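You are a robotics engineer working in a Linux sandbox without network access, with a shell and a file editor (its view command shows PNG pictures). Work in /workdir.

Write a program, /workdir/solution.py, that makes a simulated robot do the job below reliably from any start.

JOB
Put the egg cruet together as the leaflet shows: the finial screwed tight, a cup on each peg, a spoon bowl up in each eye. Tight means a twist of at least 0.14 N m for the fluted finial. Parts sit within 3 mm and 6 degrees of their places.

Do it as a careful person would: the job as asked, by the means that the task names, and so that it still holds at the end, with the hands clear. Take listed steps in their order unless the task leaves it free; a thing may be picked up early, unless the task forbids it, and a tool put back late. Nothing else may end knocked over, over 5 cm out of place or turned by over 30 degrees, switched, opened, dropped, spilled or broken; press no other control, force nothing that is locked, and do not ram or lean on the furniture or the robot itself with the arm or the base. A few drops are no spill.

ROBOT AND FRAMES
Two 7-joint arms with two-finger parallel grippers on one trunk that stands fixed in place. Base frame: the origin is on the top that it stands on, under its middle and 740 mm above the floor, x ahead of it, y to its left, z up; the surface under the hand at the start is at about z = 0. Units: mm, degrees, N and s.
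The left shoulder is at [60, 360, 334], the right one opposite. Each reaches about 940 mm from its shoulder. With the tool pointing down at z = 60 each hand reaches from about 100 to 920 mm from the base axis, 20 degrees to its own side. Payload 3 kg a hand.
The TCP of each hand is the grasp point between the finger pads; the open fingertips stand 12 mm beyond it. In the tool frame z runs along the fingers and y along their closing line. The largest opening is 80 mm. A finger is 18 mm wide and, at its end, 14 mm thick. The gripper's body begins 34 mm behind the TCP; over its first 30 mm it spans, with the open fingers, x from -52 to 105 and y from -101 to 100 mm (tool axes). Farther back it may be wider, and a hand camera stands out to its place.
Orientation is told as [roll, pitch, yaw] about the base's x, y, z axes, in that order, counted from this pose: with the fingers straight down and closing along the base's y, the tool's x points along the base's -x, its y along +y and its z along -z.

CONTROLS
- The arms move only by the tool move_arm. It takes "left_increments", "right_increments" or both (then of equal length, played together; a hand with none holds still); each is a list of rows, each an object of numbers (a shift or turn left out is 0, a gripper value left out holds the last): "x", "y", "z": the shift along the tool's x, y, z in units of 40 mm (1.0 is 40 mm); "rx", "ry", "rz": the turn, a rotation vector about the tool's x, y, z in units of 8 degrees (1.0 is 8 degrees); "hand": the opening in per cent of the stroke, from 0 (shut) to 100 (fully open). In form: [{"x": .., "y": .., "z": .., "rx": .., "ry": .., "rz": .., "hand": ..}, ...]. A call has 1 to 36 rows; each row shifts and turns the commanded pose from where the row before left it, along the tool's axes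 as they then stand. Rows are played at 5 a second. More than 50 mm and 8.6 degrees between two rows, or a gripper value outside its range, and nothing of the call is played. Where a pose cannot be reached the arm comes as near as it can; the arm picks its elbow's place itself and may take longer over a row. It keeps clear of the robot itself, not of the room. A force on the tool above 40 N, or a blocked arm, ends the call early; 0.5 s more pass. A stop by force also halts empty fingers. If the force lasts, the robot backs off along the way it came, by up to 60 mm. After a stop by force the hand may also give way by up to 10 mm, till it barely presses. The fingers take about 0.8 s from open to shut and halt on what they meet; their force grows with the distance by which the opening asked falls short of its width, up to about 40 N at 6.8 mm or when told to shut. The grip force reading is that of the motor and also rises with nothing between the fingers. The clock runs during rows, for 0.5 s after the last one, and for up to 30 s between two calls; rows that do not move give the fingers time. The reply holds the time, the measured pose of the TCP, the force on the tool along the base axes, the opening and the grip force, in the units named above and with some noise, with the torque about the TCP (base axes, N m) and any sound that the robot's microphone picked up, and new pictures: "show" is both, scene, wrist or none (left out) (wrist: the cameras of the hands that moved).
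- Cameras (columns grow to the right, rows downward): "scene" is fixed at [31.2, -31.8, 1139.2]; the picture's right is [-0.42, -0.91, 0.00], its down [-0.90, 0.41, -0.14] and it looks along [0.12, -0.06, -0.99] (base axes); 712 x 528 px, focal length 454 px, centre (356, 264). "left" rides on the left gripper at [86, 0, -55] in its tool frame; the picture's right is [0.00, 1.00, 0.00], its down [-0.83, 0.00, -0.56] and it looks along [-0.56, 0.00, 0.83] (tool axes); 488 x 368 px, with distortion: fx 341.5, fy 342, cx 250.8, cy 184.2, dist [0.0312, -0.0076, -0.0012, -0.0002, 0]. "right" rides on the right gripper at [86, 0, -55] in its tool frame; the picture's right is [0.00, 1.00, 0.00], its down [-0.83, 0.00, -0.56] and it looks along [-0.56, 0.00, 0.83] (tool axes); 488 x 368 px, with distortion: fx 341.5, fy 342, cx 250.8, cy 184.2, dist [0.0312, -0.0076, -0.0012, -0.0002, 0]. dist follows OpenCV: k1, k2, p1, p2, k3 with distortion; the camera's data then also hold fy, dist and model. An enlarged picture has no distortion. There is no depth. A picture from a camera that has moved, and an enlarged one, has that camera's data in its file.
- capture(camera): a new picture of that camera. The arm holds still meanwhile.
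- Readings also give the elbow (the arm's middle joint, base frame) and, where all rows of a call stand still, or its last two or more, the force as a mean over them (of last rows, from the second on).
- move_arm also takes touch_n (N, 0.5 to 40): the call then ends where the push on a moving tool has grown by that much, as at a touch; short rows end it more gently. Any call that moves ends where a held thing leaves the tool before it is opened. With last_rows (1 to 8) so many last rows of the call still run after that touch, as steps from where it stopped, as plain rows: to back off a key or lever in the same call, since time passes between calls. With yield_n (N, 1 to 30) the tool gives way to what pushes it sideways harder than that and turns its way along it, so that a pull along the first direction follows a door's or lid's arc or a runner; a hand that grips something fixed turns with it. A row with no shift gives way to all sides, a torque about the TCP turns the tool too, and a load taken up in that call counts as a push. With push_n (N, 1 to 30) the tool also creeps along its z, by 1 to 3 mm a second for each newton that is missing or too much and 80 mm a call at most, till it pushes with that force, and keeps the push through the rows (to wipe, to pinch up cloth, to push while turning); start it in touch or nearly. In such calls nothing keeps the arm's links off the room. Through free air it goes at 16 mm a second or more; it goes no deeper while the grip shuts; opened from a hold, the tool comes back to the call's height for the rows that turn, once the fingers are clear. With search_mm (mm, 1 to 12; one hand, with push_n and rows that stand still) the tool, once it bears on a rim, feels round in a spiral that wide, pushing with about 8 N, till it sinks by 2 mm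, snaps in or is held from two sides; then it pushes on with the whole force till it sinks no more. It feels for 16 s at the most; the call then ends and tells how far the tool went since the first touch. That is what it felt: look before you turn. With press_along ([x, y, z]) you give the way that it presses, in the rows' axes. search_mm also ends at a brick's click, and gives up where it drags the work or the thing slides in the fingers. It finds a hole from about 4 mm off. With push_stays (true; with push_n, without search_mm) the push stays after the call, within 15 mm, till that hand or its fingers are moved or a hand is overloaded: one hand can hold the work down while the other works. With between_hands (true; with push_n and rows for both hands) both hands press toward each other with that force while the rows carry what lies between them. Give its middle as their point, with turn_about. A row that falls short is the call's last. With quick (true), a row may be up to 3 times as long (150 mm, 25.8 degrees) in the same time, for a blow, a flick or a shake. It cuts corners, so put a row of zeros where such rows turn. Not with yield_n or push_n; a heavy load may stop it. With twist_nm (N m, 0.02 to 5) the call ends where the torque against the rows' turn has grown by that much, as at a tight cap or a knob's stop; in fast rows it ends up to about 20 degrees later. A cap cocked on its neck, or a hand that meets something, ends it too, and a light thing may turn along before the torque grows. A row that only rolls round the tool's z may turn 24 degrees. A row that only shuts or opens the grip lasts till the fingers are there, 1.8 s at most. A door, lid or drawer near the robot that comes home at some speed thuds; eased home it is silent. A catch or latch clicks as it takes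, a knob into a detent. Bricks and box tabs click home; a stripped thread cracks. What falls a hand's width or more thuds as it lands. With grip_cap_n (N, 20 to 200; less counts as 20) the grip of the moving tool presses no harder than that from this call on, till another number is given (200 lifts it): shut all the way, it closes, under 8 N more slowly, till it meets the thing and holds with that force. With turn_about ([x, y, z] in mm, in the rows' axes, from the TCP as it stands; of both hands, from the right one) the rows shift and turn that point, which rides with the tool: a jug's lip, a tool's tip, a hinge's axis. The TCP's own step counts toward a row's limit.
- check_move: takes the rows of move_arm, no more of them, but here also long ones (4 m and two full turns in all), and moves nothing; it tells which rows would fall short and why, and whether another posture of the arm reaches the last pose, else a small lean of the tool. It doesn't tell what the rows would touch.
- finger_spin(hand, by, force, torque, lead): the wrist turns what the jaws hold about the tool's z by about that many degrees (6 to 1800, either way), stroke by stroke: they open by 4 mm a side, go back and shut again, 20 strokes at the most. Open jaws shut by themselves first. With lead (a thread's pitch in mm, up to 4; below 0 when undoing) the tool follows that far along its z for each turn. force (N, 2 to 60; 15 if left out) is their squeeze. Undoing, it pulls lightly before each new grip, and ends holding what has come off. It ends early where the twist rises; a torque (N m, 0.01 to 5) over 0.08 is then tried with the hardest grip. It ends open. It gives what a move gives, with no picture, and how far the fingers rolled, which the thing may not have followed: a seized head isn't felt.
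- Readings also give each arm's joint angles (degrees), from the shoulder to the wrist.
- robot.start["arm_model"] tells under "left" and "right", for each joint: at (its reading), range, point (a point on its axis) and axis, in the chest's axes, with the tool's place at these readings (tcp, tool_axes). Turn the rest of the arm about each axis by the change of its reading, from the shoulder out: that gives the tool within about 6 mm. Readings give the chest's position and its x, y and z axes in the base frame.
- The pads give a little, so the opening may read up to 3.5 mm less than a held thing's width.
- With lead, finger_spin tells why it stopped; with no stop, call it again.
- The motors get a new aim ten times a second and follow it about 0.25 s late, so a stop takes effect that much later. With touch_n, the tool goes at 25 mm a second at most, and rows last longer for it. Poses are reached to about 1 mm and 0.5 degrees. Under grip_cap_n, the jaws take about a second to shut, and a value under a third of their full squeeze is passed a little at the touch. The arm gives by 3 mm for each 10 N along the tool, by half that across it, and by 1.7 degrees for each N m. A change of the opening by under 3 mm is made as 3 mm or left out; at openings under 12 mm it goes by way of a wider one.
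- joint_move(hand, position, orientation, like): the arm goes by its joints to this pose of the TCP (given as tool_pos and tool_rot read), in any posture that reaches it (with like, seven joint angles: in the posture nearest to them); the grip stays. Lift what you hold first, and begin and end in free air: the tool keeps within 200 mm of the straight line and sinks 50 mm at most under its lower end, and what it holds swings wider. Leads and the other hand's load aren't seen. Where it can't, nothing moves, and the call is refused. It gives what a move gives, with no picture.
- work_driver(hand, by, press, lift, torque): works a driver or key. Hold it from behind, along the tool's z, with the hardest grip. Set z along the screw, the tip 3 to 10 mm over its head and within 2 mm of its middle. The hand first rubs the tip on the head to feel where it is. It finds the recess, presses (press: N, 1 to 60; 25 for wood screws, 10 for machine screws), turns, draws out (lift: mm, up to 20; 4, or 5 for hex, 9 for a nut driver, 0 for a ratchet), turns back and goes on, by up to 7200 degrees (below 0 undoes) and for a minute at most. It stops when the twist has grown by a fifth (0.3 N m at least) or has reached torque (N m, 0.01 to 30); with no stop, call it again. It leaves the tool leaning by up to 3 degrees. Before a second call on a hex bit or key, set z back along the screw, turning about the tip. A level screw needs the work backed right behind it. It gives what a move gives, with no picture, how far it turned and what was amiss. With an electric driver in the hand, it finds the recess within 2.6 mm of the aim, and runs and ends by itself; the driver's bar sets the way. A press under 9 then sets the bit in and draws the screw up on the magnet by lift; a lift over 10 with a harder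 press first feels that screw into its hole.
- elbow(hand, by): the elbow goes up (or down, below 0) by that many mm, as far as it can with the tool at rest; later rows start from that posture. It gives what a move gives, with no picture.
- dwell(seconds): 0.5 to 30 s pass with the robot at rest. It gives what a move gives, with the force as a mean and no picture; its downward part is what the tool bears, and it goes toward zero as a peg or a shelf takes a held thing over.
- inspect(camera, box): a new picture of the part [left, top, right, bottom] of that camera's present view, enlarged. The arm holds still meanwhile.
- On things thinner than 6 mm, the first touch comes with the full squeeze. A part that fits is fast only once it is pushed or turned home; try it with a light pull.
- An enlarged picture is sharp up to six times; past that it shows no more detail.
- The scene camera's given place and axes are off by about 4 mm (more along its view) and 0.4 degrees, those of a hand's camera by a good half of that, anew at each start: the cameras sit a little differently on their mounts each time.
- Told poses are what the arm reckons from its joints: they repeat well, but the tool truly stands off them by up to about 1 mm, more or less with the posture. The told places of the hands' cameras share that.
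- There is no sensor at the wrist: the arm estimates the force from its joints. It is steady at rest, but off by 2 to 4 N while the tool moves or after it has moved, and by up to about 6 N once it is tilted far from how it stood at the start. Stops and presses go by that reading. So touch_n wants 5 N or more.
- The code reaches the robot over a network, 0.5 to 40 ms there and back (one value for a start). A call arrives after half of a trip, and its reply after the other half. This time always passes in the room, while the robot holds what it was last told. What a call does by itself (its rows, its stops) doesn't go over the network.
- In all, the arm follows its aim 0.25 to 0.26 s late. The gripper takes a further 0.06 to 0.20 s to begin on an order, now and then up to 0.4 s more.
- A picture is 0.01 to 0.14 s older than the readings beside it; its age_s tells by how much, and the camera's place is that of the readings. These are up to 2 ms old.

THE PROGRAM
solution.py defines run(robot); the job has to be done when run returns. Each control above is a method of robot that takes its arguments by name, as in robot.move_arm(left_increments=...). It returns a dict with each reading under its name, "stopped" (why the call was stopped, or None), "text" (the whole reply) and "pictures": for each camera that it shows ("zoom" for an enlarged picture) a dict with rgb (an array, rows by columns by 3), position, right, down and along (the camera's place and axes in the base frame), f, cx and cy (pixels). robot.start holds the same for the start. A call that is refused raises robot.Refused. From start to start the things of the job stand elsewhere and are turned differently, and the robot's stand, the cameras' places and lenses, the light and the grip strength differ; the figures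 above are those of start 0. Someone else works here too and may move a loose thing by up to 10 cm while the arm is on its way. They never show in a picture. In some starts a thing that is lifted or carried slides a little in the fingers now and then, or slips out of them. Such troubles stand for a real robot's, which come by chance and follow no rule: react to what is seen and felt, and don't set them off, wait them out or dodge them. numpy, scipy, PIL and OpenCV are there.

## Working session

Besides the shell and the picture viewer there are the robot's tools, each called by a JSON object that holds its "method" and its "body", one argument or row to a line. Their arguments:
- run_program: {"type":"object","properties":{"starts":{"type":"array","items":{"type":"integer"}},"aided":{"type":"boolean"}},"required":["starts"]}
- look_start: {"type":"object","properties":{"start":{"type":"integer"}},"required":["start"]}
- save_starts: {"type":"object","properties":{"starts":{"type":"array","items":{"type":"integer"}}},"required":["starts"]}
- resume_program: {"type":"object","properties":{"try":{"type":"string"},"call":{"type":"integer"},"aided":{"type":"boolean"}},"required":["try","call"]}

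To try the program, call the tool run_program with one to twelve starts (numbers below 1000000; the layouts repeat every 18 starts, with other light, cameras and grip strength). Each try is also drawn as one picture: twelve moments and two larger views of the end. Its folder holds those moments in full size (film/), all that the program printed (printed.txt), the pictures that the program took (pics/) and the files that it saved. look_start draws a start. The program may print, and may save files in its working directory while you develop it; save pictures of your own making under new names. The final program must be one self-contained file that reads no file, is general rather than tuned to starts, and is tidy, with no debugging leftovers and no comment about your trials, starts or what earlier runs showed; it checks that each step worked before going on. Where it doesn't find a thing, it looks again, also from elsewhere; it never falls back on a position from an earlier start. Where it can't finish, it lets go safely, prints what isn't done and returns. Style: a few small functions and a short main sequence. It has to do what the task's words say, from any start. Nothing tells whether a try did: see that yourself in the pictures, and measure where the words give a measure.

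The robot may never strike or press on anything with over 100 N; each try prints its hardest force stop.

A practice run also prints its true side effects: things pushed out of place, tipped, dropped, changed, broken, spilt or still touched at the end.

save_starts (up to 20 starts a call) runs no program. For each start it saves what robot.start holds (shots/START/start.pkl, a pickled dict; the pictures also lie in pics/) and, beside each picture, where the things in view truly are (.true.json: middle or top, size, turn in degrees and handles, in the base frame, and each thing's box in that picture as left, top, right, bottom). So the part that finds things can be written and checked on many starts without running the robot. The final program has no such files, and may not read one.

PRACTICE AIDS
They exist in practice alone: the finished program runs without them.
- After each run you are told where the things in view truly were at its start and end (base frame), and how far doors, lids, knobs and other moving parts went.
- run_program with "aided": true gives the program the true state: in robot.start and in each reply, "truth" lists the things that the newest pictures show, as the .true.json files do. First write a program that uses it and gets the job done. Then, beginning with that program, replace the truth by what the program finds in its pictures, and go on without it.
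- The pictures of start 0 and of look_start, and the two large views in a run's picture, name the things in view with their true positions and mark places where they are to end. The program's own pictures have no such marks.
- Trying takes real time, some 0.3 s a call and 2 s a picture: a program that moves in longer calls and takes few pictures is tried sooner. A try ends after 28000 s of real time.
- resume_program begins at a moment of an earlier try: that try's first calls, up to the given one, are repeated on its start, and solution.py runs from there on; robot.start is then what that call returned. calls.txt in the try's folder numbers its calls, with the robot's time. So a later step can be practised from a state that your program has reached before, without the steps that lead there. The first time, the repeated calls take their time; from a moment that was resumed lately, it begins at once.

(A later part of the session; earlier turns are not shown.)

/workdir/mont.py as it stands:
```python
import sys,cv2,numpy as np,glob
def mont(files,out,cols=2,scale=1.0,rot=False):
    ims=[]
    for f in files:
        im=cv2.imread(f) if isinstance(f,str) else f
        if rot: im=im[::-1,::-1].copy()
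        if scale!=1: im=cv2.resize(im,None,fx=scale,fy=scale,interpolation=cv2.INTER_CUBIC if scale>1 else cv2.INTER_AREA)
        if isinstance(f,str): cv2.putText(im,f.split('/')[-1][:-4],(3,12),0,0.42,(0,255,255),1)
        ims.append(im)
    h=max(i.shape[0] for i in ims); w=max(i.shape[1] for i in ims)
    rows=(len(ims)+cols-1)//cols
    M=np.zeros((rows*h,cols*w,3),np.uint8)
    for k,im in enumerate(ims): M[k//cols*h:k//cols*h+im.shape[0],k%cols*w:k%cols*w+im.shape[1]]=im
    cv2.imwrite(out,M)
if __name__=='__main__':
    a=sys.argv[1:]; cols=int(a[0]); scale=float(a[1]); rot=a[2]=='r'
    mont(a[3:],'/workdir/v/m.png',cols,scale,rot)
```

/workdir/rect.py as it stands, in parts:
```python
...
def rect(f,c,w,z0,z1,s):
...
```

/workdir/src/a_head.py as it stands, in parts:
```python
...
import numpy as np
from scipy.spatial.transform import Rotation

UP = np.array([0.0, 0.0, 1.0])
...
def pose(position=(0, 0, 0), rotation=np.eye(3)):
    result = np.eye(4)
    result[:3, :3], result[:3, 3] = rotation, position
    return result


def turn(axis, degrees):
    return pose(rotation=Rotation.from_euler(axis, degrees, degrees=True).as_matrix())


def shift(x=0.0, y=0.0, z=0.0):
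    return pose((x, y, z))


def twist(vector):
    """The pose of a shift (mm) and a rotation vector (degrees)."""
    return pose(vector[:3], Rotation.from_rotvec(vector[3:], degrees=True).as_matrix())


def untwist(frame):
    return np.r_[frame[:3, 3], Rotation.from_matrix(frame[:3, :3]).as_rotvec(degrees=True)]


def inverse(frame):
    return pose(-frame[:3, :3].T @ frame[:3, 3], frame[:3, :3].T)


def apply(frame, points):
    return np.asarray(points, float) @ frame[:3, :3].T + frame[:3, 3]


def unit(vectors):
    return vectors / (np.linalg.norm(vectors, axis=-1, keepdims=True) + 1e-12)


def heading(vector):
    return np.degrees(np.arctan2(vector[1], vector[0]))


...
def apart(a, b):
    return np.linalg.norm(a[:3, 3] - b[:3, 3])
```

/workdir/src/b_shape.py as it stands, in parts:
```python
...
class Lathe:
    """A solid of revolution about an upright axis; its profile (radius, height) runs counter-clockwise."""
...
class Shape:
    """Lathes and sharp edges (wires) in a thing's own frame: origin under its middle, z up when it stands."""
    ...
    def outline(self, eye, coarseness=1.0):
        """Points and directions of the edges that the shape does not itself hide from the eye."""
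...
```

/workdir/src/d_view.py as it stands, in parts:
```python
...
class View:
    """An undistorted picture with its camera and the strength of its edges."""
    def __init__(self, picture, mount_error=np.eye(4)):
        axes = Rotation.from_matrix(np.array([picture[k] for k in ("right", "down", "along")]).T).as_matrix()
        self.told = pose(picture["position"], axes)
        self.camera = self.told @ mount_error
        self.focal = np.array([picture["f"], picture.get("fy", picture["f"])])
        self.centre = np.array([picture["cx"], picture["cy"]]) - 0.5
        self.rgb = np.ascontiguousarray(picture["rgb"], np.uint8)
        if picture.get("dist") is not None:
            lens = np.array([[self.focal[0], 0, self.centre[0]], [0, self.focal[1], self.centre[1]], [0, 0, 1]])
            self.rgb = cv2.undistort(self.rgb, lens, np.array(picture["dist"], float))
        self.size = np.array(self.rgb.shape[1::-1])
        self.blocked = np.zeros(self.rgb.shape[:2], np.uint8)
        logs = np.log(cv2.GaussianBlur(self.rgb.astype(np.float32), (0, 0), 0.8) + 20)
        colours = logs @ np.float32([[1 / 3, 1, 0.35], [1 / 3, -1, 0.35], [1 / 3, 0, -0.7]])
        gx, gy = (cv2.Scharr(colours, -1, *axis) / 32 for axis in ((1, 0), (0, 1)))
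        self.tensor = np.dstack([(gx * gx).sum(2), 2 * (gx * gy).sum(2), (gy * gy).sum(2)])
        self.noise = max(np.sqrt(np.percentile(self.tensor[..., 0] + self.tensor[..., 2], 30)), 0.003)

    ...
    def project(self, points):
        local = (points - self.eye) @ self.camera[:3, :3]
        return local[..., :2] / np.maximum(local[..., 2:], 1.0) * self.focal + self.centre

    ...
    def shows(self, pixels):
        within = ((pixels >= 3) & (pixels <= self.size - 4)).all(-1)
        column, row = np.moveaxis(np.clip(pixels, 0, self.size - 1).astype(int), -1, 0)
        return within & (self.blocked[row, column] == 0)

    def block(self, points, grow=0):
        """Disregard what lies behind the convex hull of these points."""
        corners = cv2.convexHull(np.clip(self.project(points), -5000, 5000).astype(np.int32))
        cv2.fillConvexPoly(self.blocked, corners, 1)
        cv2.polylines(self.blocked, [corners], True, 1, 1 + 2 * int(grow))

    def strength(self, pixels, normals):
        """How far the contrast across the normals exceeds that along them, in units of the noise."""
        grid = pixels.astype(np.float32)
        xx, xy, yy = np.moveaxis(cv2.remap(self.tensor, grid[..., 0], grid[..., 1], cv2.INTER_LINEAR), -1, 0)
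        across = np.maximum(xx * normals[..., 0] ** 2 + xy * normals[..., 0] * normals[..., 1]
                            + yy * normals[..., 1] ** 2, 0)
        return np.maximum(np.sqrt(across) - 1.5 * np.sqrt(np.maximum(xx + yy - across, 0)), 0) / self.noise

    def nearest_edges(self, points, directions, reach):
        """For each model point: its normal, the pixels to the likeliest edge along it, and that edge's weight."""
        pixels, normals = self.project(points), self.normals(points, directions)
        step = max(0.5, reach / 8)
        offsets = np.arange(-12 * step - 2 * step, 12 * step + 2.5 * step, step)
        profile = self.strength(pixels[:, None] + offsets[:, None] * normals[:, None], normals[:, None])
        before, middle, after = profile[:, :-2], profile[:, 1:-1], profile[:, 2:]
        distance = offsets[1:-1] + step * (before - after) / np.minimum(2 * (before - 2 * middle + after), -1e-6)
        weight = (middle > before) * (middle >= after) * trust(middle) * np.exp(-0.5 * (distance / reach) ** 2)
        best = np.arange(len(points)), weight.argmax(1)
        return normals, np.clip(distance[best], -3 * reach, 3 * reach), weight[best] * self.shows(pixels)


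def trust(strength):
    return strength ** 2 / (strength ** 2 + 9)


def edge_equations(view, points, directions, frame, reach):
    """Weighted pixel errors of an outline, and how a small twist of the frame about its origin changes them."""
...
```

View /workdir/v/m.png

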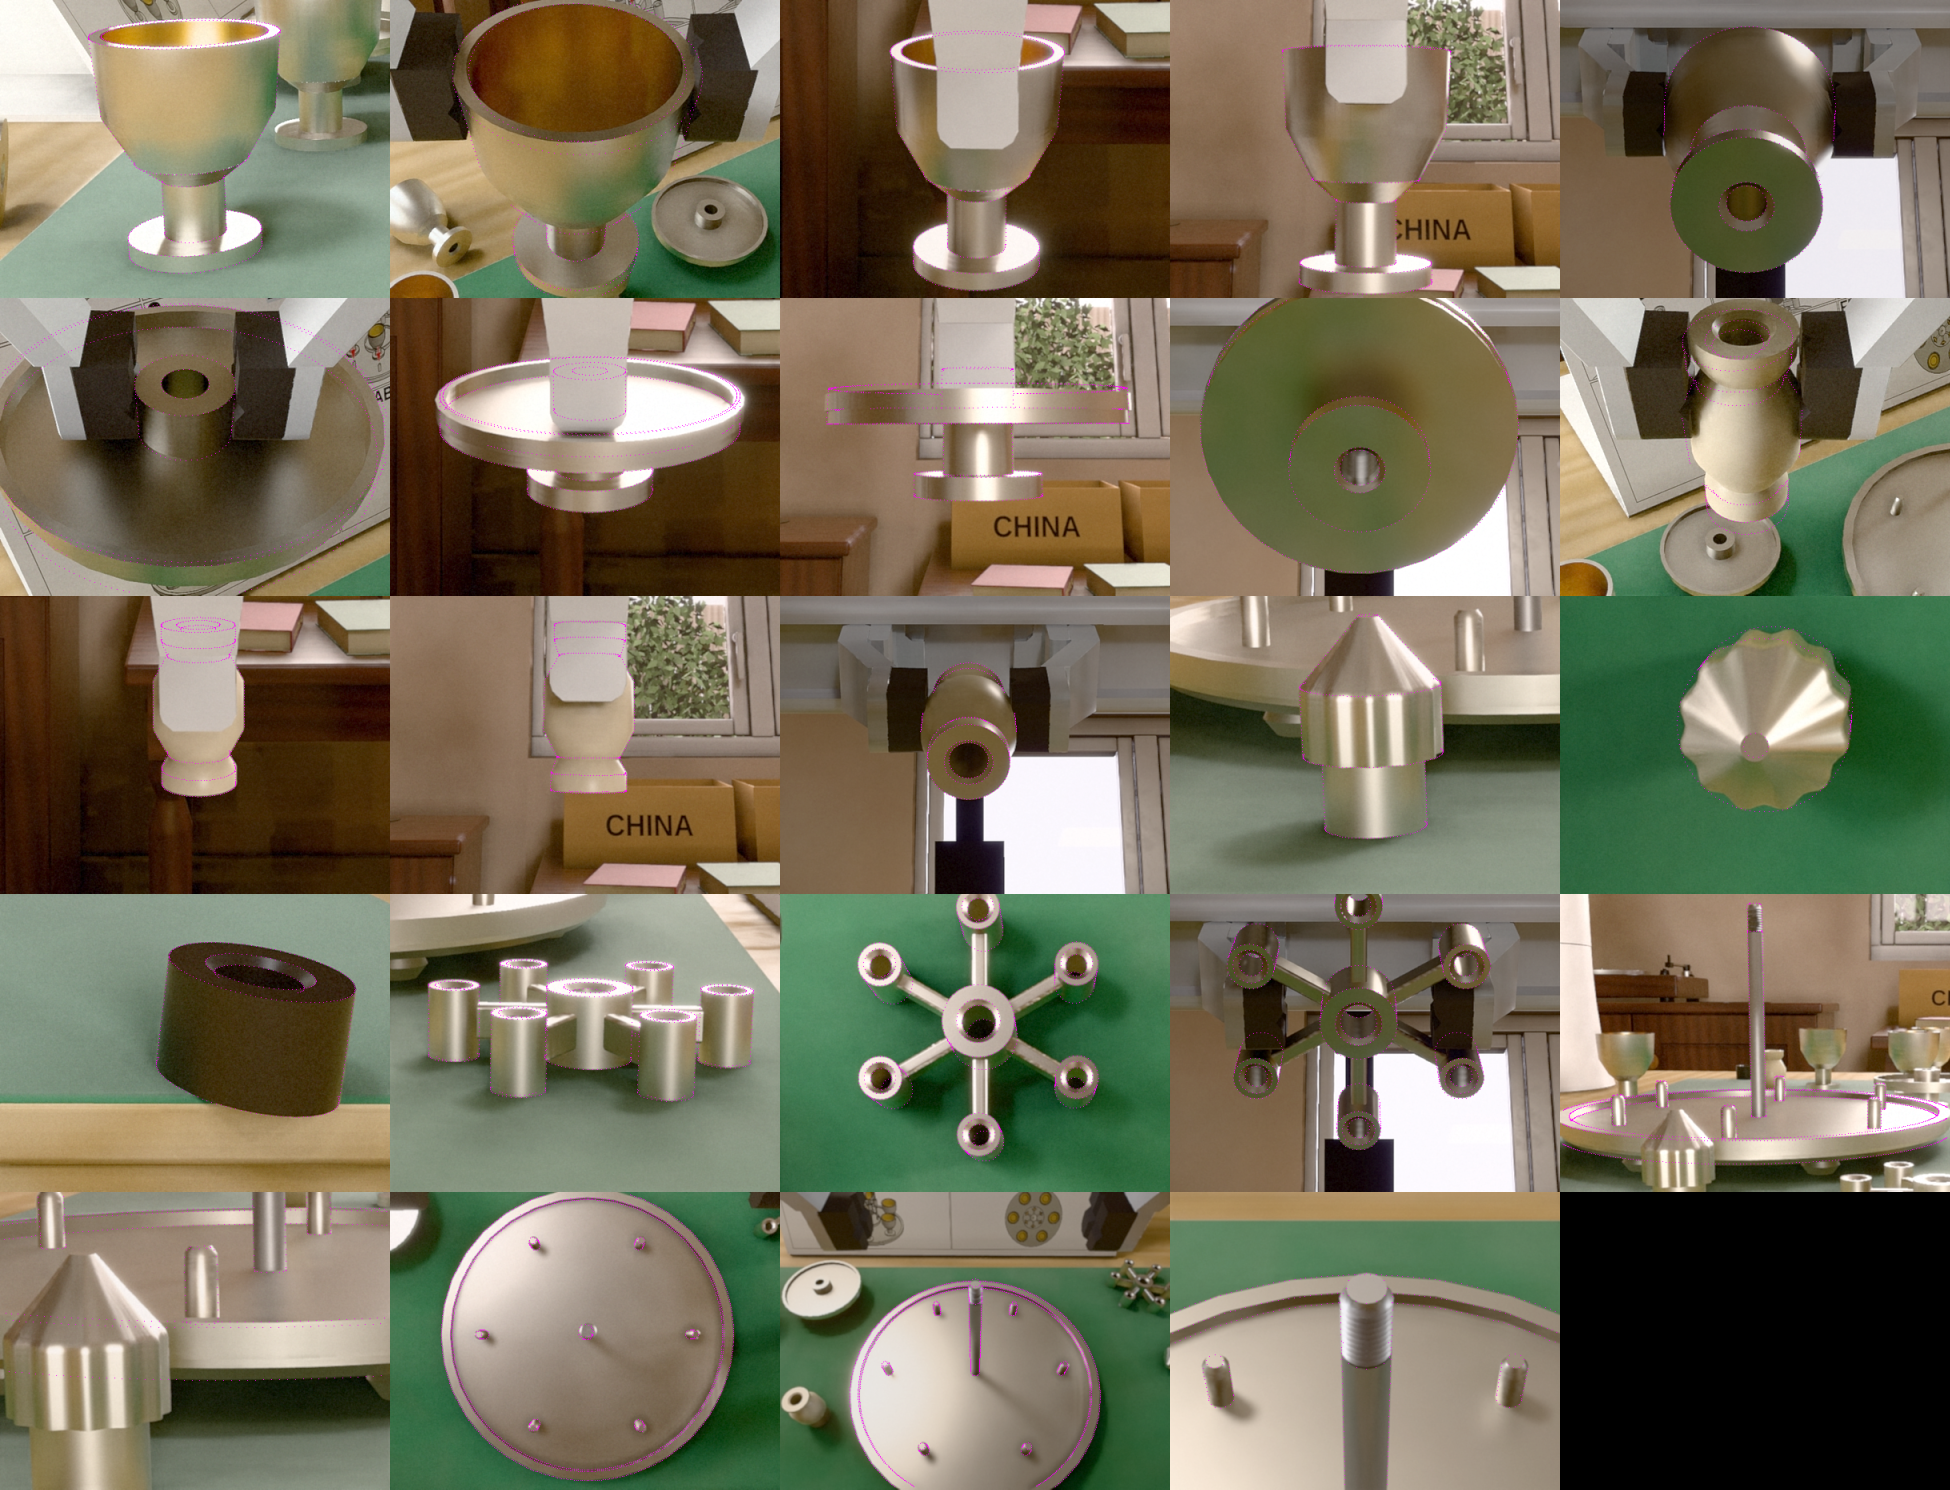

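```bash
cd /workdir
python3 -c "
from rect import *
from mont import mont
B='runs/004_start11/'
mont([rect(B+'hand_side.pkl',(449.8,-100.1),115,280,435,4),rect(B+'hand_front.pkl',(449.8,-100.2),115,280,435,4)],'v/m.png',2)"
```

```text
(no output)
```

View /workdir/v/m.png

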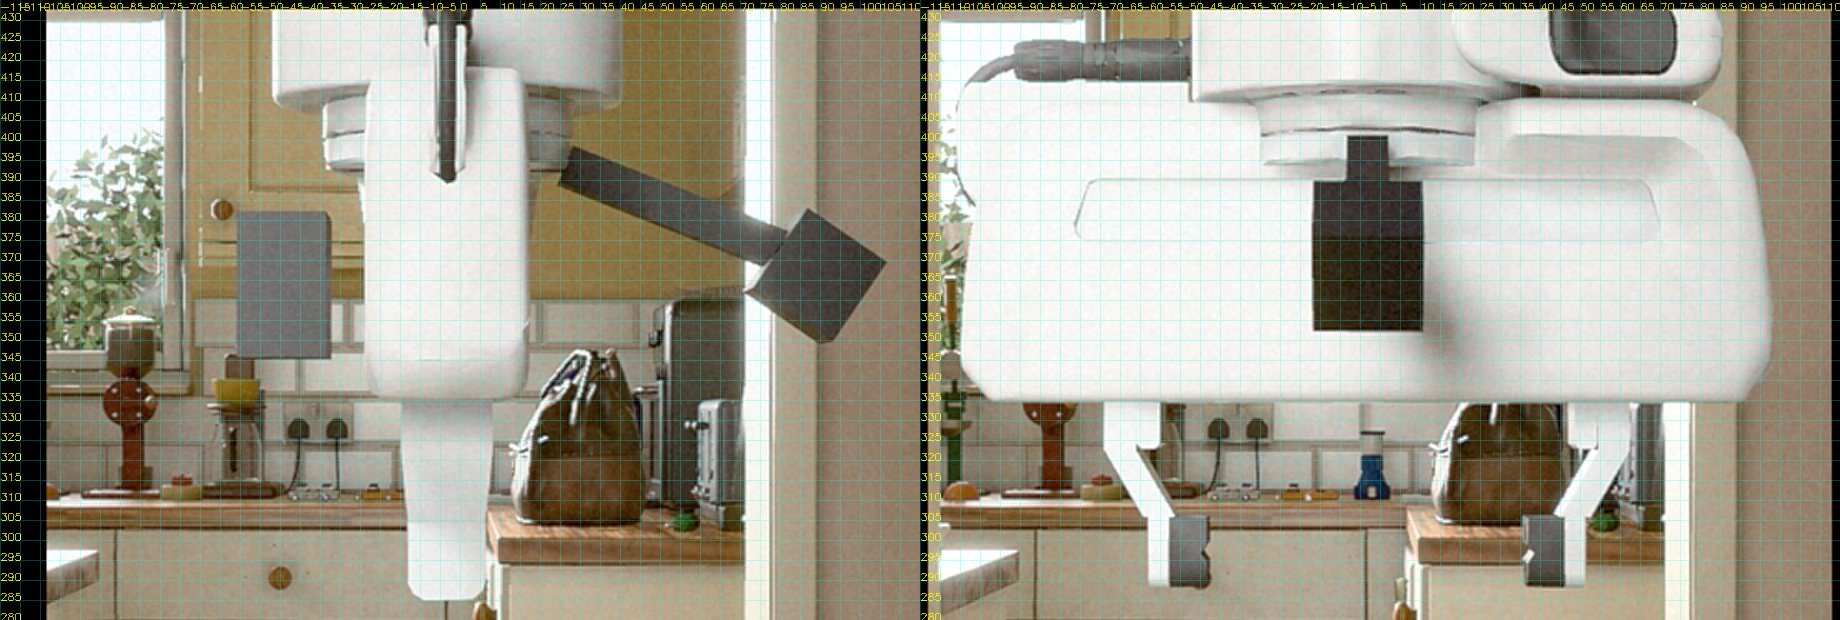

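```bash
cd /workdir; cat > src/c_parts.py <<'EOF'
def tube(bore, radius, height, chamfer=1.2, at=(0, 0)):
    return Lathe([(bore, chamfer), (bore + chamfer, 0), (radius, 0), (radius, height), (bore + chamfer, height),
                  (bore, height - chamfer)], at)


def pin(radius, foot, top, at=(0, 0)):
    return Lathe([(0, foot), (radius, foot), (radius, top - 1), (radius - 1, top), (0, top)], at, smooth=(2,))


def rectangle(x0, x1, y0, y1, z):
    return [(x0, y0, z), (x1, y0, z), (x1, y1, z), (x0, y1, z), (x0, y0, z)]


def bowl_rim(scale, depth):
    angles = np.radians(np.arange(-75, 256, 15))
    return np.c_[depth + 0 * angles, 9.7 * scale * np.cos(angles), 97 + 14 * scale * np.sin(angles)]


def leaflet_line(*corners):
    """A line on the leaflet's face, given as (sideways, share of the way up)."""
    return [(135 * up, side, 265 * up) for side, up in corners]


BOARD_TOP, BOARD_HALF, RACK_TOP = 9.0, (150, 400), 35.0
TRAY_FLOOR, PEG_TOP, ROD_TOP, DISH_FLOOR = 16.5, 31.7, 128.0, 20.0
PEGS = [turn("z", 30 + 60 * k) @ shift(x=75) for k in range(6)]
EYES = [turn("z", 60 * k) @ shift(x=29.8) for k in range(6)]
RACKS = [(-111, -91, -360, -225), (-51, -31, -360, -225)]
RACK_HOLES = [shift(x, y) for x in (-41, -101) for y in (-245, -295, -345)]
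SHAPES = {
    "stand": Shape([Lathe([(0, 10.4), (104.6, 10.4), (104.6, 20.5), (98.4, 20.5), (98.4, TRAY_FLOOR),
                           (0, TRAY_FLOOR)]),
                    pin(3.85, TRAY_FLOOR, ROD_TOP), *[pin(3.25, TRAY_FLOOR, PEG_TOP, peg[:2, 3]) for peg in PEGS]],
                   spacing=1.5),
    "rest": Shape([Lathe([(4.4, 1.3), (5.7, 0), (16, 0), (16, 5), (9, 5), (9, 17), (37.9, 17), (37.9, 25), (35, 25),
                          (35, DISH_FLOOR), (9.3, DISH_FLOOR), (9.3, 30), (4.4, 30)])]),
    "column": Shape([Lathe([(4.4, 1.1), (5.5, 0), (9.3, 0), (9.3, 4), (7.8, 7.5), (11.3, 14), (11.3, 26), (7.8, 32.5),
                            (9.3, 36), (9.3, 40), (5.5, 40), (4.4, 38.9)], smooth=(5, 6))], spacing=0.7),
    "carrier": Shape([tube(4.4, 9.4, 16), *[tube(2.8, 5.6, 16, at=eye[:2, 3]) for eye in EYES]],
                     [apply(eye, [(-20, y, 12), (-6, y, 12)]) for eye in EYES for y in (-2, 2)]),
    "collar": Shape([tube(4.4, 9.3, 14)], spacing=0.5),
    "finial": Shape([Lathe([(0, 15), (4, 15), (4, 0), (9.45, 0), (9.45, 14), (12.8, 14), (12.8, 27), (1.8, 40),
                            (0, 40)], smooth=(1, 6))], spacing=0.7),
    "cup": Shape([Lathe([(0, 17), (4.2, 17), (4.2, 1.5), (5.7, 0), (16, 0), (16, 4), (7.4, 4), (7.4, 18), (13.5, 23),
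                         (20.4, 35), (21.9, 54), (19.2, 54), (18, 35.5), (10.9, 26.2), (0, 26.2)],
                        smooth=(1, 9, 12))]),
    "spoon": Shape([Lathe([(0, 0), (2.35, 0), (2.35, 84), (0, 84)])], [bowl_rim(1, -2)], spacing=0.7),
    "board": Shape(wires=[rectangle(-150, 150, -400, 400, 0), *[rectangle(*rack, RACK_TOP) for rack in RACKS]],
                   spacing=5),
    "leaflet": Shape(wires=[leaflet_line((-210, 0), (210, 0), (210, 1), (-210, 1), (-210, 0))], spacing=5),
}


EOF
cat > src/e_fit.py <<'EOF'
def lattice(spans, steps):
    """All twists on a grid with these half-widths and steps."""
    axes = [np.arange(-np.floor(span / step), np.floor(span / step) + 1) * step for span, step in zip(spans, steps)]
    return np.stack(np.meshgrid(*axes, indexing="ij"), -1).reshape(-1, 6)


def placed_outline(view, shape, frame, coarseness=1.0):
    points, directions = shape.outline(apply(inverse(frame), view.eye), coarseness)
    return apply(frame, points), directions @ frame[:3, :3].T


def rough_scores(view, shape, frame, pivot, twists, tolerance, count=250):
    """How well the outline meets edges after each twist about the pivot, give or take the tolerance (mm)."""
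    points, directions = placed_outline(view, shape, frame, 1.5)
    keep = slice(None, None, max(1, len(points) // count))
    points, directions = apply(inverse(pivot), points[keep]), directions[keep] @ pivot[:3, :3]
    response = view.response(tolerance * view.scale(apply(frame, shape.hull.mean(0))))
    turns, index = np.unique(twists[:, 3:], axis=0, return_inverse=True)
    scores = np.zeros(len(twists))
    for number, rotation in enumerate(turns):
        turned, chosen = pivot @ twist(np.r_[0, 0, 0, rotation]), index.ravel() == number
        moved = apply(turned, points)
        normals = view.normals(moved, directions @ turned[:3, :3].T)
        bins = np.round(np.arctan2(normals[:, 1], normals[:, 0]) / np.pi * len(response)).astype(int) % len(response)
        pixels = view.project(moved + (twists[chosen, :3] @ pivot[:3, :3].T)[:, None])
        pixels = np.clip(pixels + 0.5, 0, view.size - 1).astype(int)
        scores[chosen] = response[bins, pixels[..., 1], pixels[..., 0]].mean(1)
    return scores


def refine(views, shape, frame, pivot, slack, start=np.zeros(6), reach=1.0):
    """Fit a twist about the pivot, held back by its slack; gives the thing's frame and the share of edges met."""
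    current, share = np.array(start, float), 0.0
    relative, stiffness = inverse(pivot) @ frame, 1 / np.square(np.maximum(slack, 1e-3))
    for round_, shrink in enumerate((1, 1, 0.7, 0.5, 0.35, 0.25, 0.15, 0.15)):
        moved = pivot @ twist(current)
        if round_ in (0, 3):
            outlines = [shape.outline(apply(inverse(moved @ relative), view.eye)) for view in views]
        normal, right, met, shown = np.diag(stiffness), -stiffness * current, 0.0, 0.0
        for view, (points, directions) in zip(views, outlines):
            points, directions = apply(moved @ relative, points), directions @ (moved @ relative)[:3, :3].T
            scale = view.scale(points.mean(0))
            slopes, errors, weights = edge_equations(view, points, directions, moved, max(1.0, reach * shrink * scale))
            trusted = 0.2 / (0.5 + 0.15 * scale) ** 2
            normal, right = normal + trusted * slopes.T @ slopes, right + trusted * slopes.T @ errors
            met, shown = met + weights.sum(), shown + max(view.shows(view.project(points)).sum(), 0.3 * len(points))
        current, share = untwist(twist(current) @ twist(np.linalg.solve(normal, right))), met / shown
    return pivot @ twist(current) @ relative, share


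def peaks(twists, scores, separation, count):
    """The best twists that differ from each other by more than the separation."""
    scores, found = scores.copy(), []
    while len(found) < count and scores.max() > 0:
        found.append(twists[scores.argmax()])
        scores[(np.abs(twists - found[-1]) <= separation).all(1)] = 0
    return found


def locate(views, shape, frame, pivot, spans, slack, step=0.8, tries=3):
    """Search within the spans (mm, degrees) about the pivot, then fit; gives the frame and the share of edges met."""
    arm = np.linalg.norm(apply(inverse(pivot) @ frame, shape.hull), axis=1).max()
    steps = np.r_[[step] * 3, [np.degrees(1.5 * step / arm)] * 3]
    twists = lattice(spans, steps)
    scores = sum(rough_scores(view, shape, frame, pivot, twists, 0.7 * step) for view in views)
    starts = peaks(twists, scores + 1e-6, 2.5 * steps, tries)
    return max((refine(views, shape, frame, pivot, slack, start, step) for start in starts), key=lambda fit: fit[1])


def calibrate(views, stand):
    """From each hand's views of the stand: the stand's frame and each hand camera's error on its mount."""
    errors = {side: np.eye(4) for side in views}
    stiffness = 1 / np.square([50, 50, 0.05, 0.01, 0.01, 20] + [2.5, 2.5, 2.5, 0.3, 0.3, 0.3] * len(views))
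    fits = {side: [locate([view], SHAPES["stand"], stand, stand, (8, 8, 6, 0, 0, 2), (9, 9, 9, 0.5, 0.5, 9), 1.0)
                   for view in views[side]] for side in views}

    def misfit(x):
        rows = [np.sqrt(stiffness) * x]
        for number, side in enumerate(views):
            errors[side] = twist(x[6 * number + 6:][:6])
            for view, (seen, share) in zip(views[side], fits[side]):
                corrected = view.told @ errors[side] @ inverse(view.camera) @ seen
                gap = untwist(shift(z=-60) @ inverse(stand @ twist(x[:6])) @ corrected @ shift(z=60))
                rows.append(gap / [0.4, 0.4, 0.4, 0.25, 0.25, 0.25] * (share > 0.3))
        return np.concatenate(rows)

    solution = least_squares(misfit, np.zeros(len(stiffness)), loss="soft_l1", f_scale=2).x
    misfit(solution)
    return stand @ twist(solution[:6]), errors


EOF
python3 - <<'EOF'
s=open('/workdir/src/a_head.py').read()
s=s.replace("from scipy.spatial.transform","from scipy.optimize import least_squares\nfrom scipy.spatial.transform")
open('/workdir/src/a_head.py','w').write(s)
s=open('/workdir/src/d_view.py').read()
s=s.replace('''    def nearest_edges(''','''    def response(self, tolerance):
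        """For twelve directions of the normal, a map of the trust in an edge within that many pixels."""
        radius = int(np.clip(round(tolerance), 1, 12))
        if radius not in self.responses:
            grid = np.dstack(np.meshgrid(np.arange(self.size[0]), np.arange(self.size[1])))
            disc = cv2.getStructuringElement(cv2.MORPH_ELLIPSE, (2 * radius - 1,) * 2)
            maps = [trust(self.strength(grid, np.array([np.cos(a), np.sin(a)]))) for a in np.arange(12) * np.pi / 12]
            maps = np.array([cv2.GaussianBlur(cv2.dilate(m, disc), (0, 0), 0.5 * radius) for m in maps], np.float32)
            maps[:, ~self.shows(grid)] = 0.3
            self.responses[radius] = maps
        return self.responses[radius]

    def nearest_edges(''').replace("        self.blocked = np.zeros(self.rgb.shape[:2], np.uint8)\n","        self.blocked, self.responses = np.zeros(self.rgb.shape[:2], np.uint8), {}\n")
open('/workdir/src/d_view.py','w').write(s)
EOF
cat > src/f_arm.py <<'EOF'
# ---------------------------------------------------------------- the robot's body

DOWN = turn("y", 180)
FINGER = np.array([[(-9, 0, -6), (9, 14.5, 12)], [(-10, 8, -14), (10, 21, -6)], [(-10.5, 11, -34), (10.5, 26, -14)]])
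PALM = np.array([[(-19, -104, -115), (19, 100, -34)], [(-26, -45, -110), (26, 45, -65)],
                 [(-52, -15, -82), (-29, 15, -46)], [(-36, -105, -150), (36, 88, -110)]])
TOOL_RODS = np.array([[(28, 0, -93), (80, 0, -73)], [(90, 0, -66), (90, 1, -66)], [(0, 0, -135), (0, 0, -220)]])
TOOL_RADII = np.array([7, 18, 50])
LINK_RADII = np.array([80, 72, 72, 62, 50, 55])
POST = np.array([[(0, 0, 0), (0, 0, 700)], [(0, 0, 90), (40, 0, 90)]]), np.array([50, 45])


def finger_boxes(gap):
    boxes = FINGER + [0, gap / 2, 0]
    return np.concatenate([boxes, np.sort(boxes * [1, -1, 1], axis=1)])


def corners(boxes):
    return np.stack([boxes[:, [i, j, k], [0, 1, 2]] for i in (0, 1) for j in (0, 1) for k in (0, 1)], 1)


def box_distance(points, boxes):
    beyond = np.maximum(boxes[:, 0] - points[:, None], points[:, None] - boxes[:, 1])
    return (np.linalg.norm(np.maximum(beyond, 0), axis=2) + np.minimum(beyond.max(2), 0)).min(initial=1e3)


def rod_distance(points, rods, radii, point_radii=0.0):
    """The least gap between balls at the points and capsules round the rods."""
    along, offset = rods[:, 1] - rods[:, 0], points[:, None] - rods[:, 0]
    share = np.clip((offset * along).sum(2) / (along * along).sum(1), 0, 1)
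    gaps = np.linalg.norm(offset - share[..., None] * along, axis=2) - radii - np.reshape(point_radii, (-1, 1))
    return gaps.min(initial=1e3)


def beads(rods, radii):
    """Capsules as rows of balls."""
    shares = np.linspace(0, 1, 7)[:, None, None]
    return (rods[:, 0] + shares * (rods[:, 1] - rods[:, 0])).reshape(-1, 3), np.tile(radii, 7)


class Chain:
    """One arm's kinematics, for many sets of joint angles (radians) at once."""

    def __init__(self, model, chest):
        self.zero, (self.low, self.high) = np.radians(model["at"]), np.radians(model["range"]).T
        self.points = apply(chest, model["point"])
        self.axes = unit(np.array(model["axis"]) @ chest[:3, :3].T)
        self.tool = chest @ pose(model["tcp"], Rotation.from_matrix(np.array(model["tool_axes"]).T).as_matrix())
        self.shoulder = self.points[0]

    def forward(self, angles):
        """The tool's frames, and the joints' points and axes."""
        angles = np.atleast_2d(angles)
        frames, points, axes = np.tile(np.eye(4), (len(angles), 1, 1)), [], []
        for point, axis, angle in zip(self.points, self.axes, (angles - self.zero).T):
            points.append(frames[:, :3, :3] @ point + frames[:, :3, 3])
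            axes.append(frames[:, :3, :3] @ axis)
            cross, joint = np.cross(np.eye(3), axis), np.tile(np.eye(4), (len(angles), 1, 1))
            joint[:, :3, :3] += np.sin(angle)[:, None, None] * cross + (1 - np.cos(angle))[:, None, None] * (cross @ cross)
            joint[:, :3, 3] = point - joint[:, :3, :3] @ point
            frames = frames @ joint
        return frames @ self.tool, np.stack(points, 1), np.stack(axes, 1)

    def follow(self, angles, targets, rounds=12, tidy=0.0):
        """Joint angles that reach the targets from these angles, and by how much (mm) each misses."""
        angles = np.array(np.broadcast_to(angles, (len(targets), 7)))
        for round_ in range(rounds):
            tools, points, axes = self.forward(angles)
            turns = Rotation.from_matrix(targets[:, :3, :3] @ tools[:, :3, :3].transpose(0, 2, 1)).as_rotvec()
            errors = np.hstack([(targets[:, :3, 3] - tools[:, :3, 3]) / 300, turns])
            slopes = np.concatenate([np.cross(axes, tools[:, None, :3, 3] - points) / 300, axes], 2)
            solver = slopes @ np.linalg.inv(slopes.transpose(0, 2, 1) @ slopes + 1e-3 * np.eye(6))
            wish = np.maximum(self.low + 0.4 - angles, 0) - np.maximum(angles - self.high + 0.4, 0)
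            wish = (wish - 0.3 * angles * [0, 0, 1, 0, 0, 0, 0]) * tidy * (round_ < rounds - 5)
            steps = wish + np.einsum("nij,nj->ni", solver, errors - np.einsum("nij,ni->nj", slopes, wish))
            angles = np.clip(angles + steps / np.maximum(np.abs(steps).max(1, keepdims=True) / 0.4, 1), self.low, self.high)
        return angles, 300 * np.linalg.norm(errors, axis=1)

    def strain(self, angles, misses):
        """A cost that grows toward the joints' ends, with a wrist or arm stretched straight, and with a miss."""
        margins = np.degrees(np.minimum(angles - self.low, self.high - angles))
        bends = np.degrees(np.abs(angles[:, [3, 5]])) - [35, -10]
        cost = (np.maximum(28 - margins, 0) ** 2).sum(1) / 150 + (np.maximum(25 - bends, 0) ** 2).sum(1) / 150
        cost += 0.3 * (angles[:, [2, 4]] ** 2).sum(1)
        return np.where((misses < 2) & (margins.min(1) > 6) & (bends[:, 0] > 0), cost, np.inf)

    def postures(self, targets):
        """The easiest elbow-up joint angles for each target, and their strain."""
        wrists = targets[:, :3, 3] - 200 * targets[:, :3, 2] - self.shoulder
        seeds = np.zeros((3, len(targets), 7)) + [0, 0, 0, 2.2, 0, 0.9, 0]
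        seeds[..., 0] = np.arctan2(wrists[:, 1], wrists[:, 0]) * self.axes[0, 2]
        seeds[..., 6] = (self.low[6] + self.high[6]) / 2 + np.array([[-2], [0], [2]])
        angles, misses = self.follow(seeds.reshape(-1, 7), np.tile(targets, (3, 1, 1)), 30, 1.0)
        costs = self.strain(angles, misses).reshape(3, -1)
        return angles.reshape(3, -1, 7)[costs.argmin(0), np.arange(len(targets))], costs.min(0)

    def links(self, angles):
        """Rods for the base, upper arm, elbow, forearm and the two parts of the wrist."""
        _, (p,), (a,) = self.forward(angles)
        return np.array([(p[0] * [1, 1, 0], p[0] + 20 * UP), (p[1], p[2]), (p[3] - 45 * a[3], p[3] + 45 * a[3]),
                         (p[3], p[4]), (p[4] - 75 * a[5], p[4] + 75 * a[5]), (p[4], p[6])])


class Trouble(Exception):
    """A step did not work; it may be tried anew."""


class Hand:
    """One arm with its gripper and camera."""

    def __init__(self, robot, side):
        self.robot, self.side, self.mount_error = robot, side, np.eye(4)
        self.held, self.hold = None, np.eye(4)
        chest = pose(robot.start["chest position"], np.array(robot.start["chest axes"], float).T)
        self.chain = Chain(robot.start["arm_model"][side], chest)
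        self.read(robot.start)
        self.aim, self.wide = self.tool, View(robot.start["pictures"][side])
        self.mount = inverse(self.tool) @ self.wide.told

    def read(self, reply):
        self.reply = reply
        self.tool = shift(*reply[self.side + "_tool_pos"]) @ turn("xyz", reply[self.side + "_tool_rot"]) @ DOWN
        self.angles = np.radians(reply[self.side + "_joint angles"])
        self.gap = reply[self.side + "_finger_gap"]

    def rows(self, targets, stride, swing):
        """Rows that lead from the present aim through the targets in steps of at most stride mm and swing degrees."""
        rows, current = [], self.aim
        for target in targets:
            change = untwist(inverse(current) @ target)
            count = int(np.ceil(max(np.linalg.norm(change[:3]) / stride, np.linalg.norm(change[3:]) / swing, 1e-3)))
            stops = [current @ twist(change * k / count) for k in range(count + 1)]
            steps = [untwist(inverse(a) @ b) / [40, 40, 40, 8, 8, 8] for a, b in zip(stops, stops[1:])]
            rows += [dict(zip(("x", "y", "z", "rx", "ry", "rz"), map(float, step))) for step in steps]
            current = target
        return rows

    def can_reach(self, *targets):
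        reply = self.robot.check_move(**{self.side + "_increments": self.rows(targets, 150, 45)[:36]})
        return "fall short" not in reply["text"]

    def move(self, *targets, stride=40, swing=8, gap=None, rest=2, **options):
        """Go through the targets; tells whether the hand came to the last one without a stop."""
        rows = self.rows(targets, stride, swing) + [{} for _ in range(rest)]
        if gap is not None:
            rows[0]["hand"] = float(np.clip(gap / 0.8, 0, 100))
        for first in range(0, len(rows), 36):
            self.read(self.robot.move_arm(**{self.side + "_increments": rows[first:first + 36]}, **options))
            if self.reply["stopped"] or "out of reach" in self.reply["text"]:
                self.aim = self.tool
                return False
        self.aim = targets[-1] if apart(self.tool, targets[-1]) < 1.5 else self.tool
        return True

    def go(self, *targets, **options):
        if not self.move(*targets, **options) and apart(self.tool, targets[-1]) > 3:
            raise Trouble(f"the {self.side} hand did not get through: {self.reply['stopped'] or 'out of reach'}")

    def settle(self, target, tolerance=0.4):
        """Go to the target and take out what the readings show to be left."""
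        self.go(target, stride=20, rest=3)
        for _ in range(2):
            error = untwist(inverse(self.tool) @ target)
            if np.linalg.norm(error[:3]) < tolerance and np.linalg.norm(error[3:]) < 0.35:
                break
            self.go(target @ twist(0.8 * error), rest=3)
            self.aim = target

    def grip(self, gap, force=40):
        rows = [{"hand": float(np.clip(gap / 0.8, 0, 100))}, {}]
        self.read(self.robot.move_arm(**{self.side + "_increments": rows}, grip_cap_n=force))

    def swing_to(self, target, angles):
        """Go by the joints; both ends must be high in free air."""
        rotation = Rotation.from_matrix((target @ DOWN)[:3, :3]).as_euler("xyz", degrees=True)
        self.read(self.robot.joint_move(hand=self.side, position=target[:3, 3].tolist(), orientation=rotation.tolist(),
                                        like=np.degrees(angles).tolist()))
        self.aim = target if apart(self.tool, target) < 1.5 else self.tool

    def camera_at(self, tool):
        return tool @ self.mount @ self.mount_error

    def look(self, points=None, margin=0.0):
        """A picture: the whole view, or enlarged to the points with a margin (mm) round them."""
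        if points is None:
            picture = self.robot.capture(camera=self.side)["pictures"][self.side]
        else:
            self.wide.camera = self.camera_at(self.tool)
            pixels, pad = self.wide.project(points), margin * self.wide.scale(points.mean(0))
            low, high = np.clip([pixels.min(0) - pad, pixels.max(0) + pad], 0, self.wide.size)
            half = self.wide.size / 2 * np.clip(((high - low) / self.wide.size).max(), 1 / 6, 1)
            middle = np.clip((low + high) / 2, half, self.wide.size - half)
            box = np.round(np.r_[middle - half, middle + half]).astype(int).tolist()
            picture = self.robot.inspect(camera=self.side, box=box)["pictures"]["zoom"]
        view = View(picture, self.mount_error)
        view.tool = view.told @ inverse(self.mount)
        for box in corners(finger_boxes(self.gap)):
            view.block(apply(view.tool, box), 0.5 * view.scale(view.tool[:3, 3]))
        return view


EOF
cat > build.sh <<'EOF'
#!/bin/bash
# usage: build.sh [extra files]; src/*.py then the extras
cd /workdir; cat src/*.py "$@" > solution.py; python3 -m py_compile solution.py
EOF
chmod +x build.sh; mkdir -p dev
cat > dev/survey0.py <<'EOF'
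import pickle, time
def overhead(hand, x, y, z=430, target=None):
    eye=np.array([x,y,z],float); along=unit((np.array([x,y,0.]) if target is None else target)-eye)
    T=[]
    for yaw in range(-180,180,15):
        right=turn('z',yaw)[:3,1]; right=unit(right-along*(right@along))
        T.append(pose(eye,np.array([right,np.cross(along,right),along]).T)@inverse(hand.mount))
    q,c=hand.chain.postures(np.array(T)); c=c+np.abs(np.arange(-180,180,15))/100; i=c.argmin()
    return T[i],q[i],c[i]
def run(robot):
    H={s:Hand(robot,s) for s in ('left','right')}
    shots=[]
    cap=robot.capture
    def capture(camera):
        r=cap(camera=camera); shots.append((tag,camera,r['pictures'][camera],H[camera].tool,r.get('truth'))); return r
    robot.capture=capture
    def park(h):
        sg=1 if h.side=='left' else -1
        T=shift(250,sg*680,400)@turn('z',sg*60)@DOWN; h.swing_to(T,h.chain.postures(T[None])[0][0])
    for h in H.values():
        h.go(shift(z=380-h.tool[2,3])@h.tool)
    park(H['right']); h=H['left']; tag='first'
    h.swing_to(*overhead(h,355,0,520)[:2]); h.move(h.aim); v=h.look()
    t=time.time(); S=shift(355,0,9); S,sh=locate([v],SHAPES['stand'],S,S,(150,200,0,0,0,0),(50,50,3,0,0,30),3.0); print(untwist(S).round(1),sh,time.time()-t)
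    views={}
    for side in ('left','right'):
        h=H[side]; views[side]=[]; az=heading(S[:3,3]-h.chain.shoulder); tag='cal'
        for dy in ((-120,-20,80) if side=='right' else (120,20,-80)):
            dy=-dy if 0 else dy
            T=shift(S[0,3],S[1,3],225)@turn('z',az-dy)@shift(x=-15)@turn('y',12)@DOWN
            q,c=h.chain.postures(T[None]); print(side,dy,np.degrees(q).round(),c)
            h.swing_to(T,q[0]); h.move(h.aim); views[side].append(h.look())
        tag='survey'
        for x,dy in ([(470,170),(470,420),(240,420),(220,170)] if side=='left' else [(220,-80),(240,-330),(470,-330),(470,-80)]):
            T,q,c=overhead(h,x,S[1,3]+dy); print(x,dy,np.degrees(q).round(),c); h.swing_to(T,q); h.move(h.aim); h.look()
        if side=='left': park(h)
    t=time.time(); S2,err=calibrate(views,S); print(untwist(S2).round(2),{k:untwist(e).round(2) for k,e in err.items()},time.time()-t)
    pickle.dump(dict(shots=shots,stand=S2,err=err,mount={s:H[s].mount for s in H}),open('survey.pkl','wb'))
EOF
./build.sh dev/survey0.py
```

```text
(no output)
```

{"method": "run_program", "body": {
  "starts": [0,15],
  "aided": true
}}

```text
start 0: the program ran to its end; ended at 62 s after 49 calls; force stops 0; side effects: none; picture: runs/007_start0/film.png
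truly, at the start (base frame, mm): spoon rest middle [450.0, 40.0, 24.0], turned -90.0 degrees; cream column middle [356.0, 79.0, 29.0], turned 113.0 degrees; spoon carrier middle [442.0, -339.0, 17.0], turned -66.0 degrees; black collar middle [97.0, 234.0, 7.0], turned -72.0 degrees; plated egg cup middle [273.0, 243.0, 36.0], turned 65.0 degrees; egg spoon middle [254.0, -365.0, 65.0], turned -90.0 degrees; plated egg cup middle [130.0, 158.0, 27.0], turned 52.0 degrees; egg spoon middle [254.0, -415.0, 65.0], turned -90.0 degrees; plated egg cup middle [438.0, 218.0, 36.0], turned -117.0 degrees; egg spoon middle [254.0, -465.0, 65.0], turned -90.0 degrees; plated egg cup middle [546.0, 272.0, 19.0], turned 4.0 degrees; egg spoon middle [314.0, -366.0, 65.0], turned -90.0 degrees; plated egg cup middle [481.0, 121.0, 36.0], turned 83.0 degrees; egg spoon middle [314.0, -415.0, 65.0], turned -90.0 degrees; plated egg cup middle [364.0, 200.0, 36.0], turned 132.0 degrees; egg spoon middle [314.0, -465.0, 65.0], turned -90.0 degrees
truly, at the end (base frame, mm): spoon rest middle [450.0, 40.0, 24.0], turned -90.0 degrees; cream column middle [356.0, 79.0, 29.0], turned 113.0 degrees; spoon carrier middle [442.0, -339.0, 17.0], turned -66.0 degrees; black collar middle [97.0, 234.0, 7.0], turned -72.0 degrees; plated egg cup middle [273.0, 243.0, 36.0], turned 65.0 degrees; egg spoon middle [254.0, -365.0, 65.0], turned -90.0 degrees; plated egg cup middle [130.0, 158.0, 27.0], turned 52.0 degrees; plated egg cup middle [438.0, 218.0, 36.0], turned -117.0 degrees; plated egg cup middle [546.0, 272.0, 19.0], turned 4.0 degrees; egg spoon middle [314.0, -366.0, 65.0], turned -90.0 degrees; plated egg cup middle [481.0, 121.0, 36.0], turned 83.0 degrees; egg spoon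 middle [314.0, -415.0, 65.0], turned -90.0 degrees; plated egg cup middle [364.0, 200.0, 36.0], turned 132.0 degrees; egg spoon middle [314.0, -465.0, 65.0], turned -90.0 degrees; fluted finial middle [365.0, -329.0, 22.0], turned 37.0 degrees; cruet leaflet middle [630.0, -113.0, 133.0], turned -88.0 degrees
[ 359.5 -117.9   17.     0.     0.     1. ] 0.7054872432995472 1.0318975448608398
left 120 [[  59.    9.   -0.  125.  -16.   41. -108.]] [0.02377861]
left 20 [[ 59.  13.  -0. 115.  -4.  62. -17.]] [0.00178376]
left -80 [[ 57.  11.   0. 121.  15.  52.  69.]] [0.02076695]
470 170 [ 28.  19.   0.  91.  16. 100.  27.] 0.022516192949993814
470 420 [  6.   6.   0. 109.   3. 100.   5.] 0.0010138857903859062
240 420 [  8. -35.   1. 150.   6. 100.   8.] 0.09029702510391109
220 170 [ 45. -17.  -0. 136.  23.  87.  38.] 0.049434722182069374
right -120 [[  40.  -19.   -1.  159.  -18.   36. -105.]] [1.08540211]
right -20 [[ 40. -15.  -0. 151.  -5.  56. -16.]] [0.13902874]
right 80 [[ 37. -18.   0. 155.  17.  46.  67.]] [0.53452255]
220 -80 [ 27. -33.   0. 148.  15.  95.  24.] 0.059883535915559186
240 -330 [-14. -34.  -0. 149.  -8.  98. -13.] 0.06465154556378219
470 -330 [ -9.   6.  -0. 108.  -5. 100.  -8.] 0.002208393580093442
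470 -80 [ 16.   9.   0. 105.   9.  99.  15.] 0.007298308875663894
[ 3.5532e+02 -1.1956e+02  1.7030e+01 -0.0000e+00 -0.0000e+00  2.2000e-01] {'left': array([ 1.24, -1.33, -4.88, -0.29,  0.02, -0.13]), 'right': array([-1.19,  1.08,  3.02, -0.19, -0.12,  0.09])} 5.349593877792358

start 15: the program ran to its end; ended at 66 s after 49 calls; force stops 0; side effects: none; picture: runs/007_start15/film.png
truly, at the start (base frame, mm): spoon rest middle [450.0, 240.0, 24.0], turned -90.0 degrees; cream column middle [321.0, 215.0, 29.0], turned -36.0 degrees; spoon carrier middle [466.0, -106.0, 17.0], turned -76.0 degrees; black collar middle [115.0, 207.0, 7.0], turned -137.0 degrees; plated egg cup middle [258.0, 522.0, 18.0], turned -4.0 degrees; egg spoon middle [254.0, -165.0, 65.0], turned -90.0 degrees; plated egg cup middle [231.0, 312.0, 36.0], turned 177.0 degrees; egg spoon middle [254.0, -215.0, 65.0], turned -90.0 degrees; plated egg cup middle [318.0, 306.0, 36.0], turned -93.0 degrees; egg spoon middle [254.0, -265.0, 65.0], turned -90.0 degrees; plated egg cup middle [497.0, 525.0, 19.0], turned 90.0 degrees; egg spoon middle [314.0, -166.0, 65.0], turned -90.0 degrees; plated egg cup middle [426.0, 317.0, 36.0], turned -163.0 degrees; egg spoon middle [314.0, -215.0, 65.0], turned -90.0 degrees; plated egg cup middle [471.0, 408.0, 36.0], turned -177.0 degrees; egg spoon middle [314.0, -265.0, 65.0], turned -90.0 degrees
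truly, at the end (base frame, mm): spoon rest middle [450.0, 240.0, 24.0], turned -90.0 degrees; cream column middle [321.0, 215.0, 29.0], turned -36.0 degrees; spoon carrier middle [466.0, -106.0, 17.0], turned -76.0 degrees; black collar middle [115.0, 207.0, 7.0], turned -137.0 degrees; plated egg cup middle [258.0, 522.0, 18.0], turned -4.0 degrees; egg spoon middle [254.0, -165.0, 65.0], turned -90.0 degrees; plated egg cup middle [231.0, 312.0, 36.0], turned 177.0 degrees; egg spoon middle [254.0, -215.0, 65.0], turned -90.0 degrees; plated egg cup middle [318.0, 306.0, 36.0], turned -93.0 degrees; egg spoon middle [254.0, -265.0, 65.0], turned -90.0 degrees; plated egg cup middle [497.0, 525.0, 19.0], turned 90.0 degrees; egg spoon middle [314.0, -166.0, 65.0], turned -90.0 degrees; plated egg cup middle [426.0, 317.0, 36.0], turned -163.0 degrees; egg spoon middle [314.0, -215.0, 65.0], turned -90.0 degrees; plated egg cup middle [471.0, 408.0, 36.0], turned -177.0 degrees; egg spoon middle [314.0, -265.0, 65.0], turned -90.0 degrees
[ 3.555e+02  7.080e+01  2.100e+01 -0.000e+00 -0.000e+00  3.000e-01] 0.37705985731358865 0.7335574626922607
left 120 [[  45.  -14.   -0.  154.  -18.   36. -105.]] [0.42660798]
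left 20 [[ 45. -10.   0. 146.  -5.  56. -16.]] [0.00201331]
left -80 [[ 43. -13.   0. 150.  16.  46.  67.]] [0.12421873]
470 170 [ 12.   7.   0. 107.   7. 100.  11.] 0.003933378049600102
470 420 [-13.   7.  -0. 106.  -7. 100. -12.] 0.0049427072720673705
240 420 [-22. -32.   1. 147. -11.  97. -19.] 0.023376639476094176
220 170 [ 20. -36.   0. 151.  11.  98.  19.] 0.1498923061586341
right -120 [[  56.    3.   -0.  134.  -17.   39. -107.]] [0.02605672]
right -20 [[ 56.   7.  -0. 125.  -5.  60. -17.]] [0.00189977]
right 80 [[ 54.   5.   0. 129.  16.  49.  68.]] [0.02219506]
220 -80 [ 48. -12.  -0. 131.  25.  85.  41.] 0.05681600336435455
240 -330 [ 15. -34.   1. 149.  10.  98.  14.] 0.05505912886218069
470 -330 [ 10.   7.   0. 108.   6.  99.   9.] 0.002970291317160532
470 -80 [ 31.  23.   0.  86.  17. 101.  30.] 0.02758304454230803
[ 3.5264e+02  7.7040e+01  2.0960e+01  0.0000e+00  0.0000e+00 -2.4000e-01] {'left': array([ 2.01,  2.87, -3.59, -0.21, -0.19,  0.08]), 'right': array([ 2.15,  2.04, -2.91, -0.05, -0.18, -0.41])} 5.251657724380493
```

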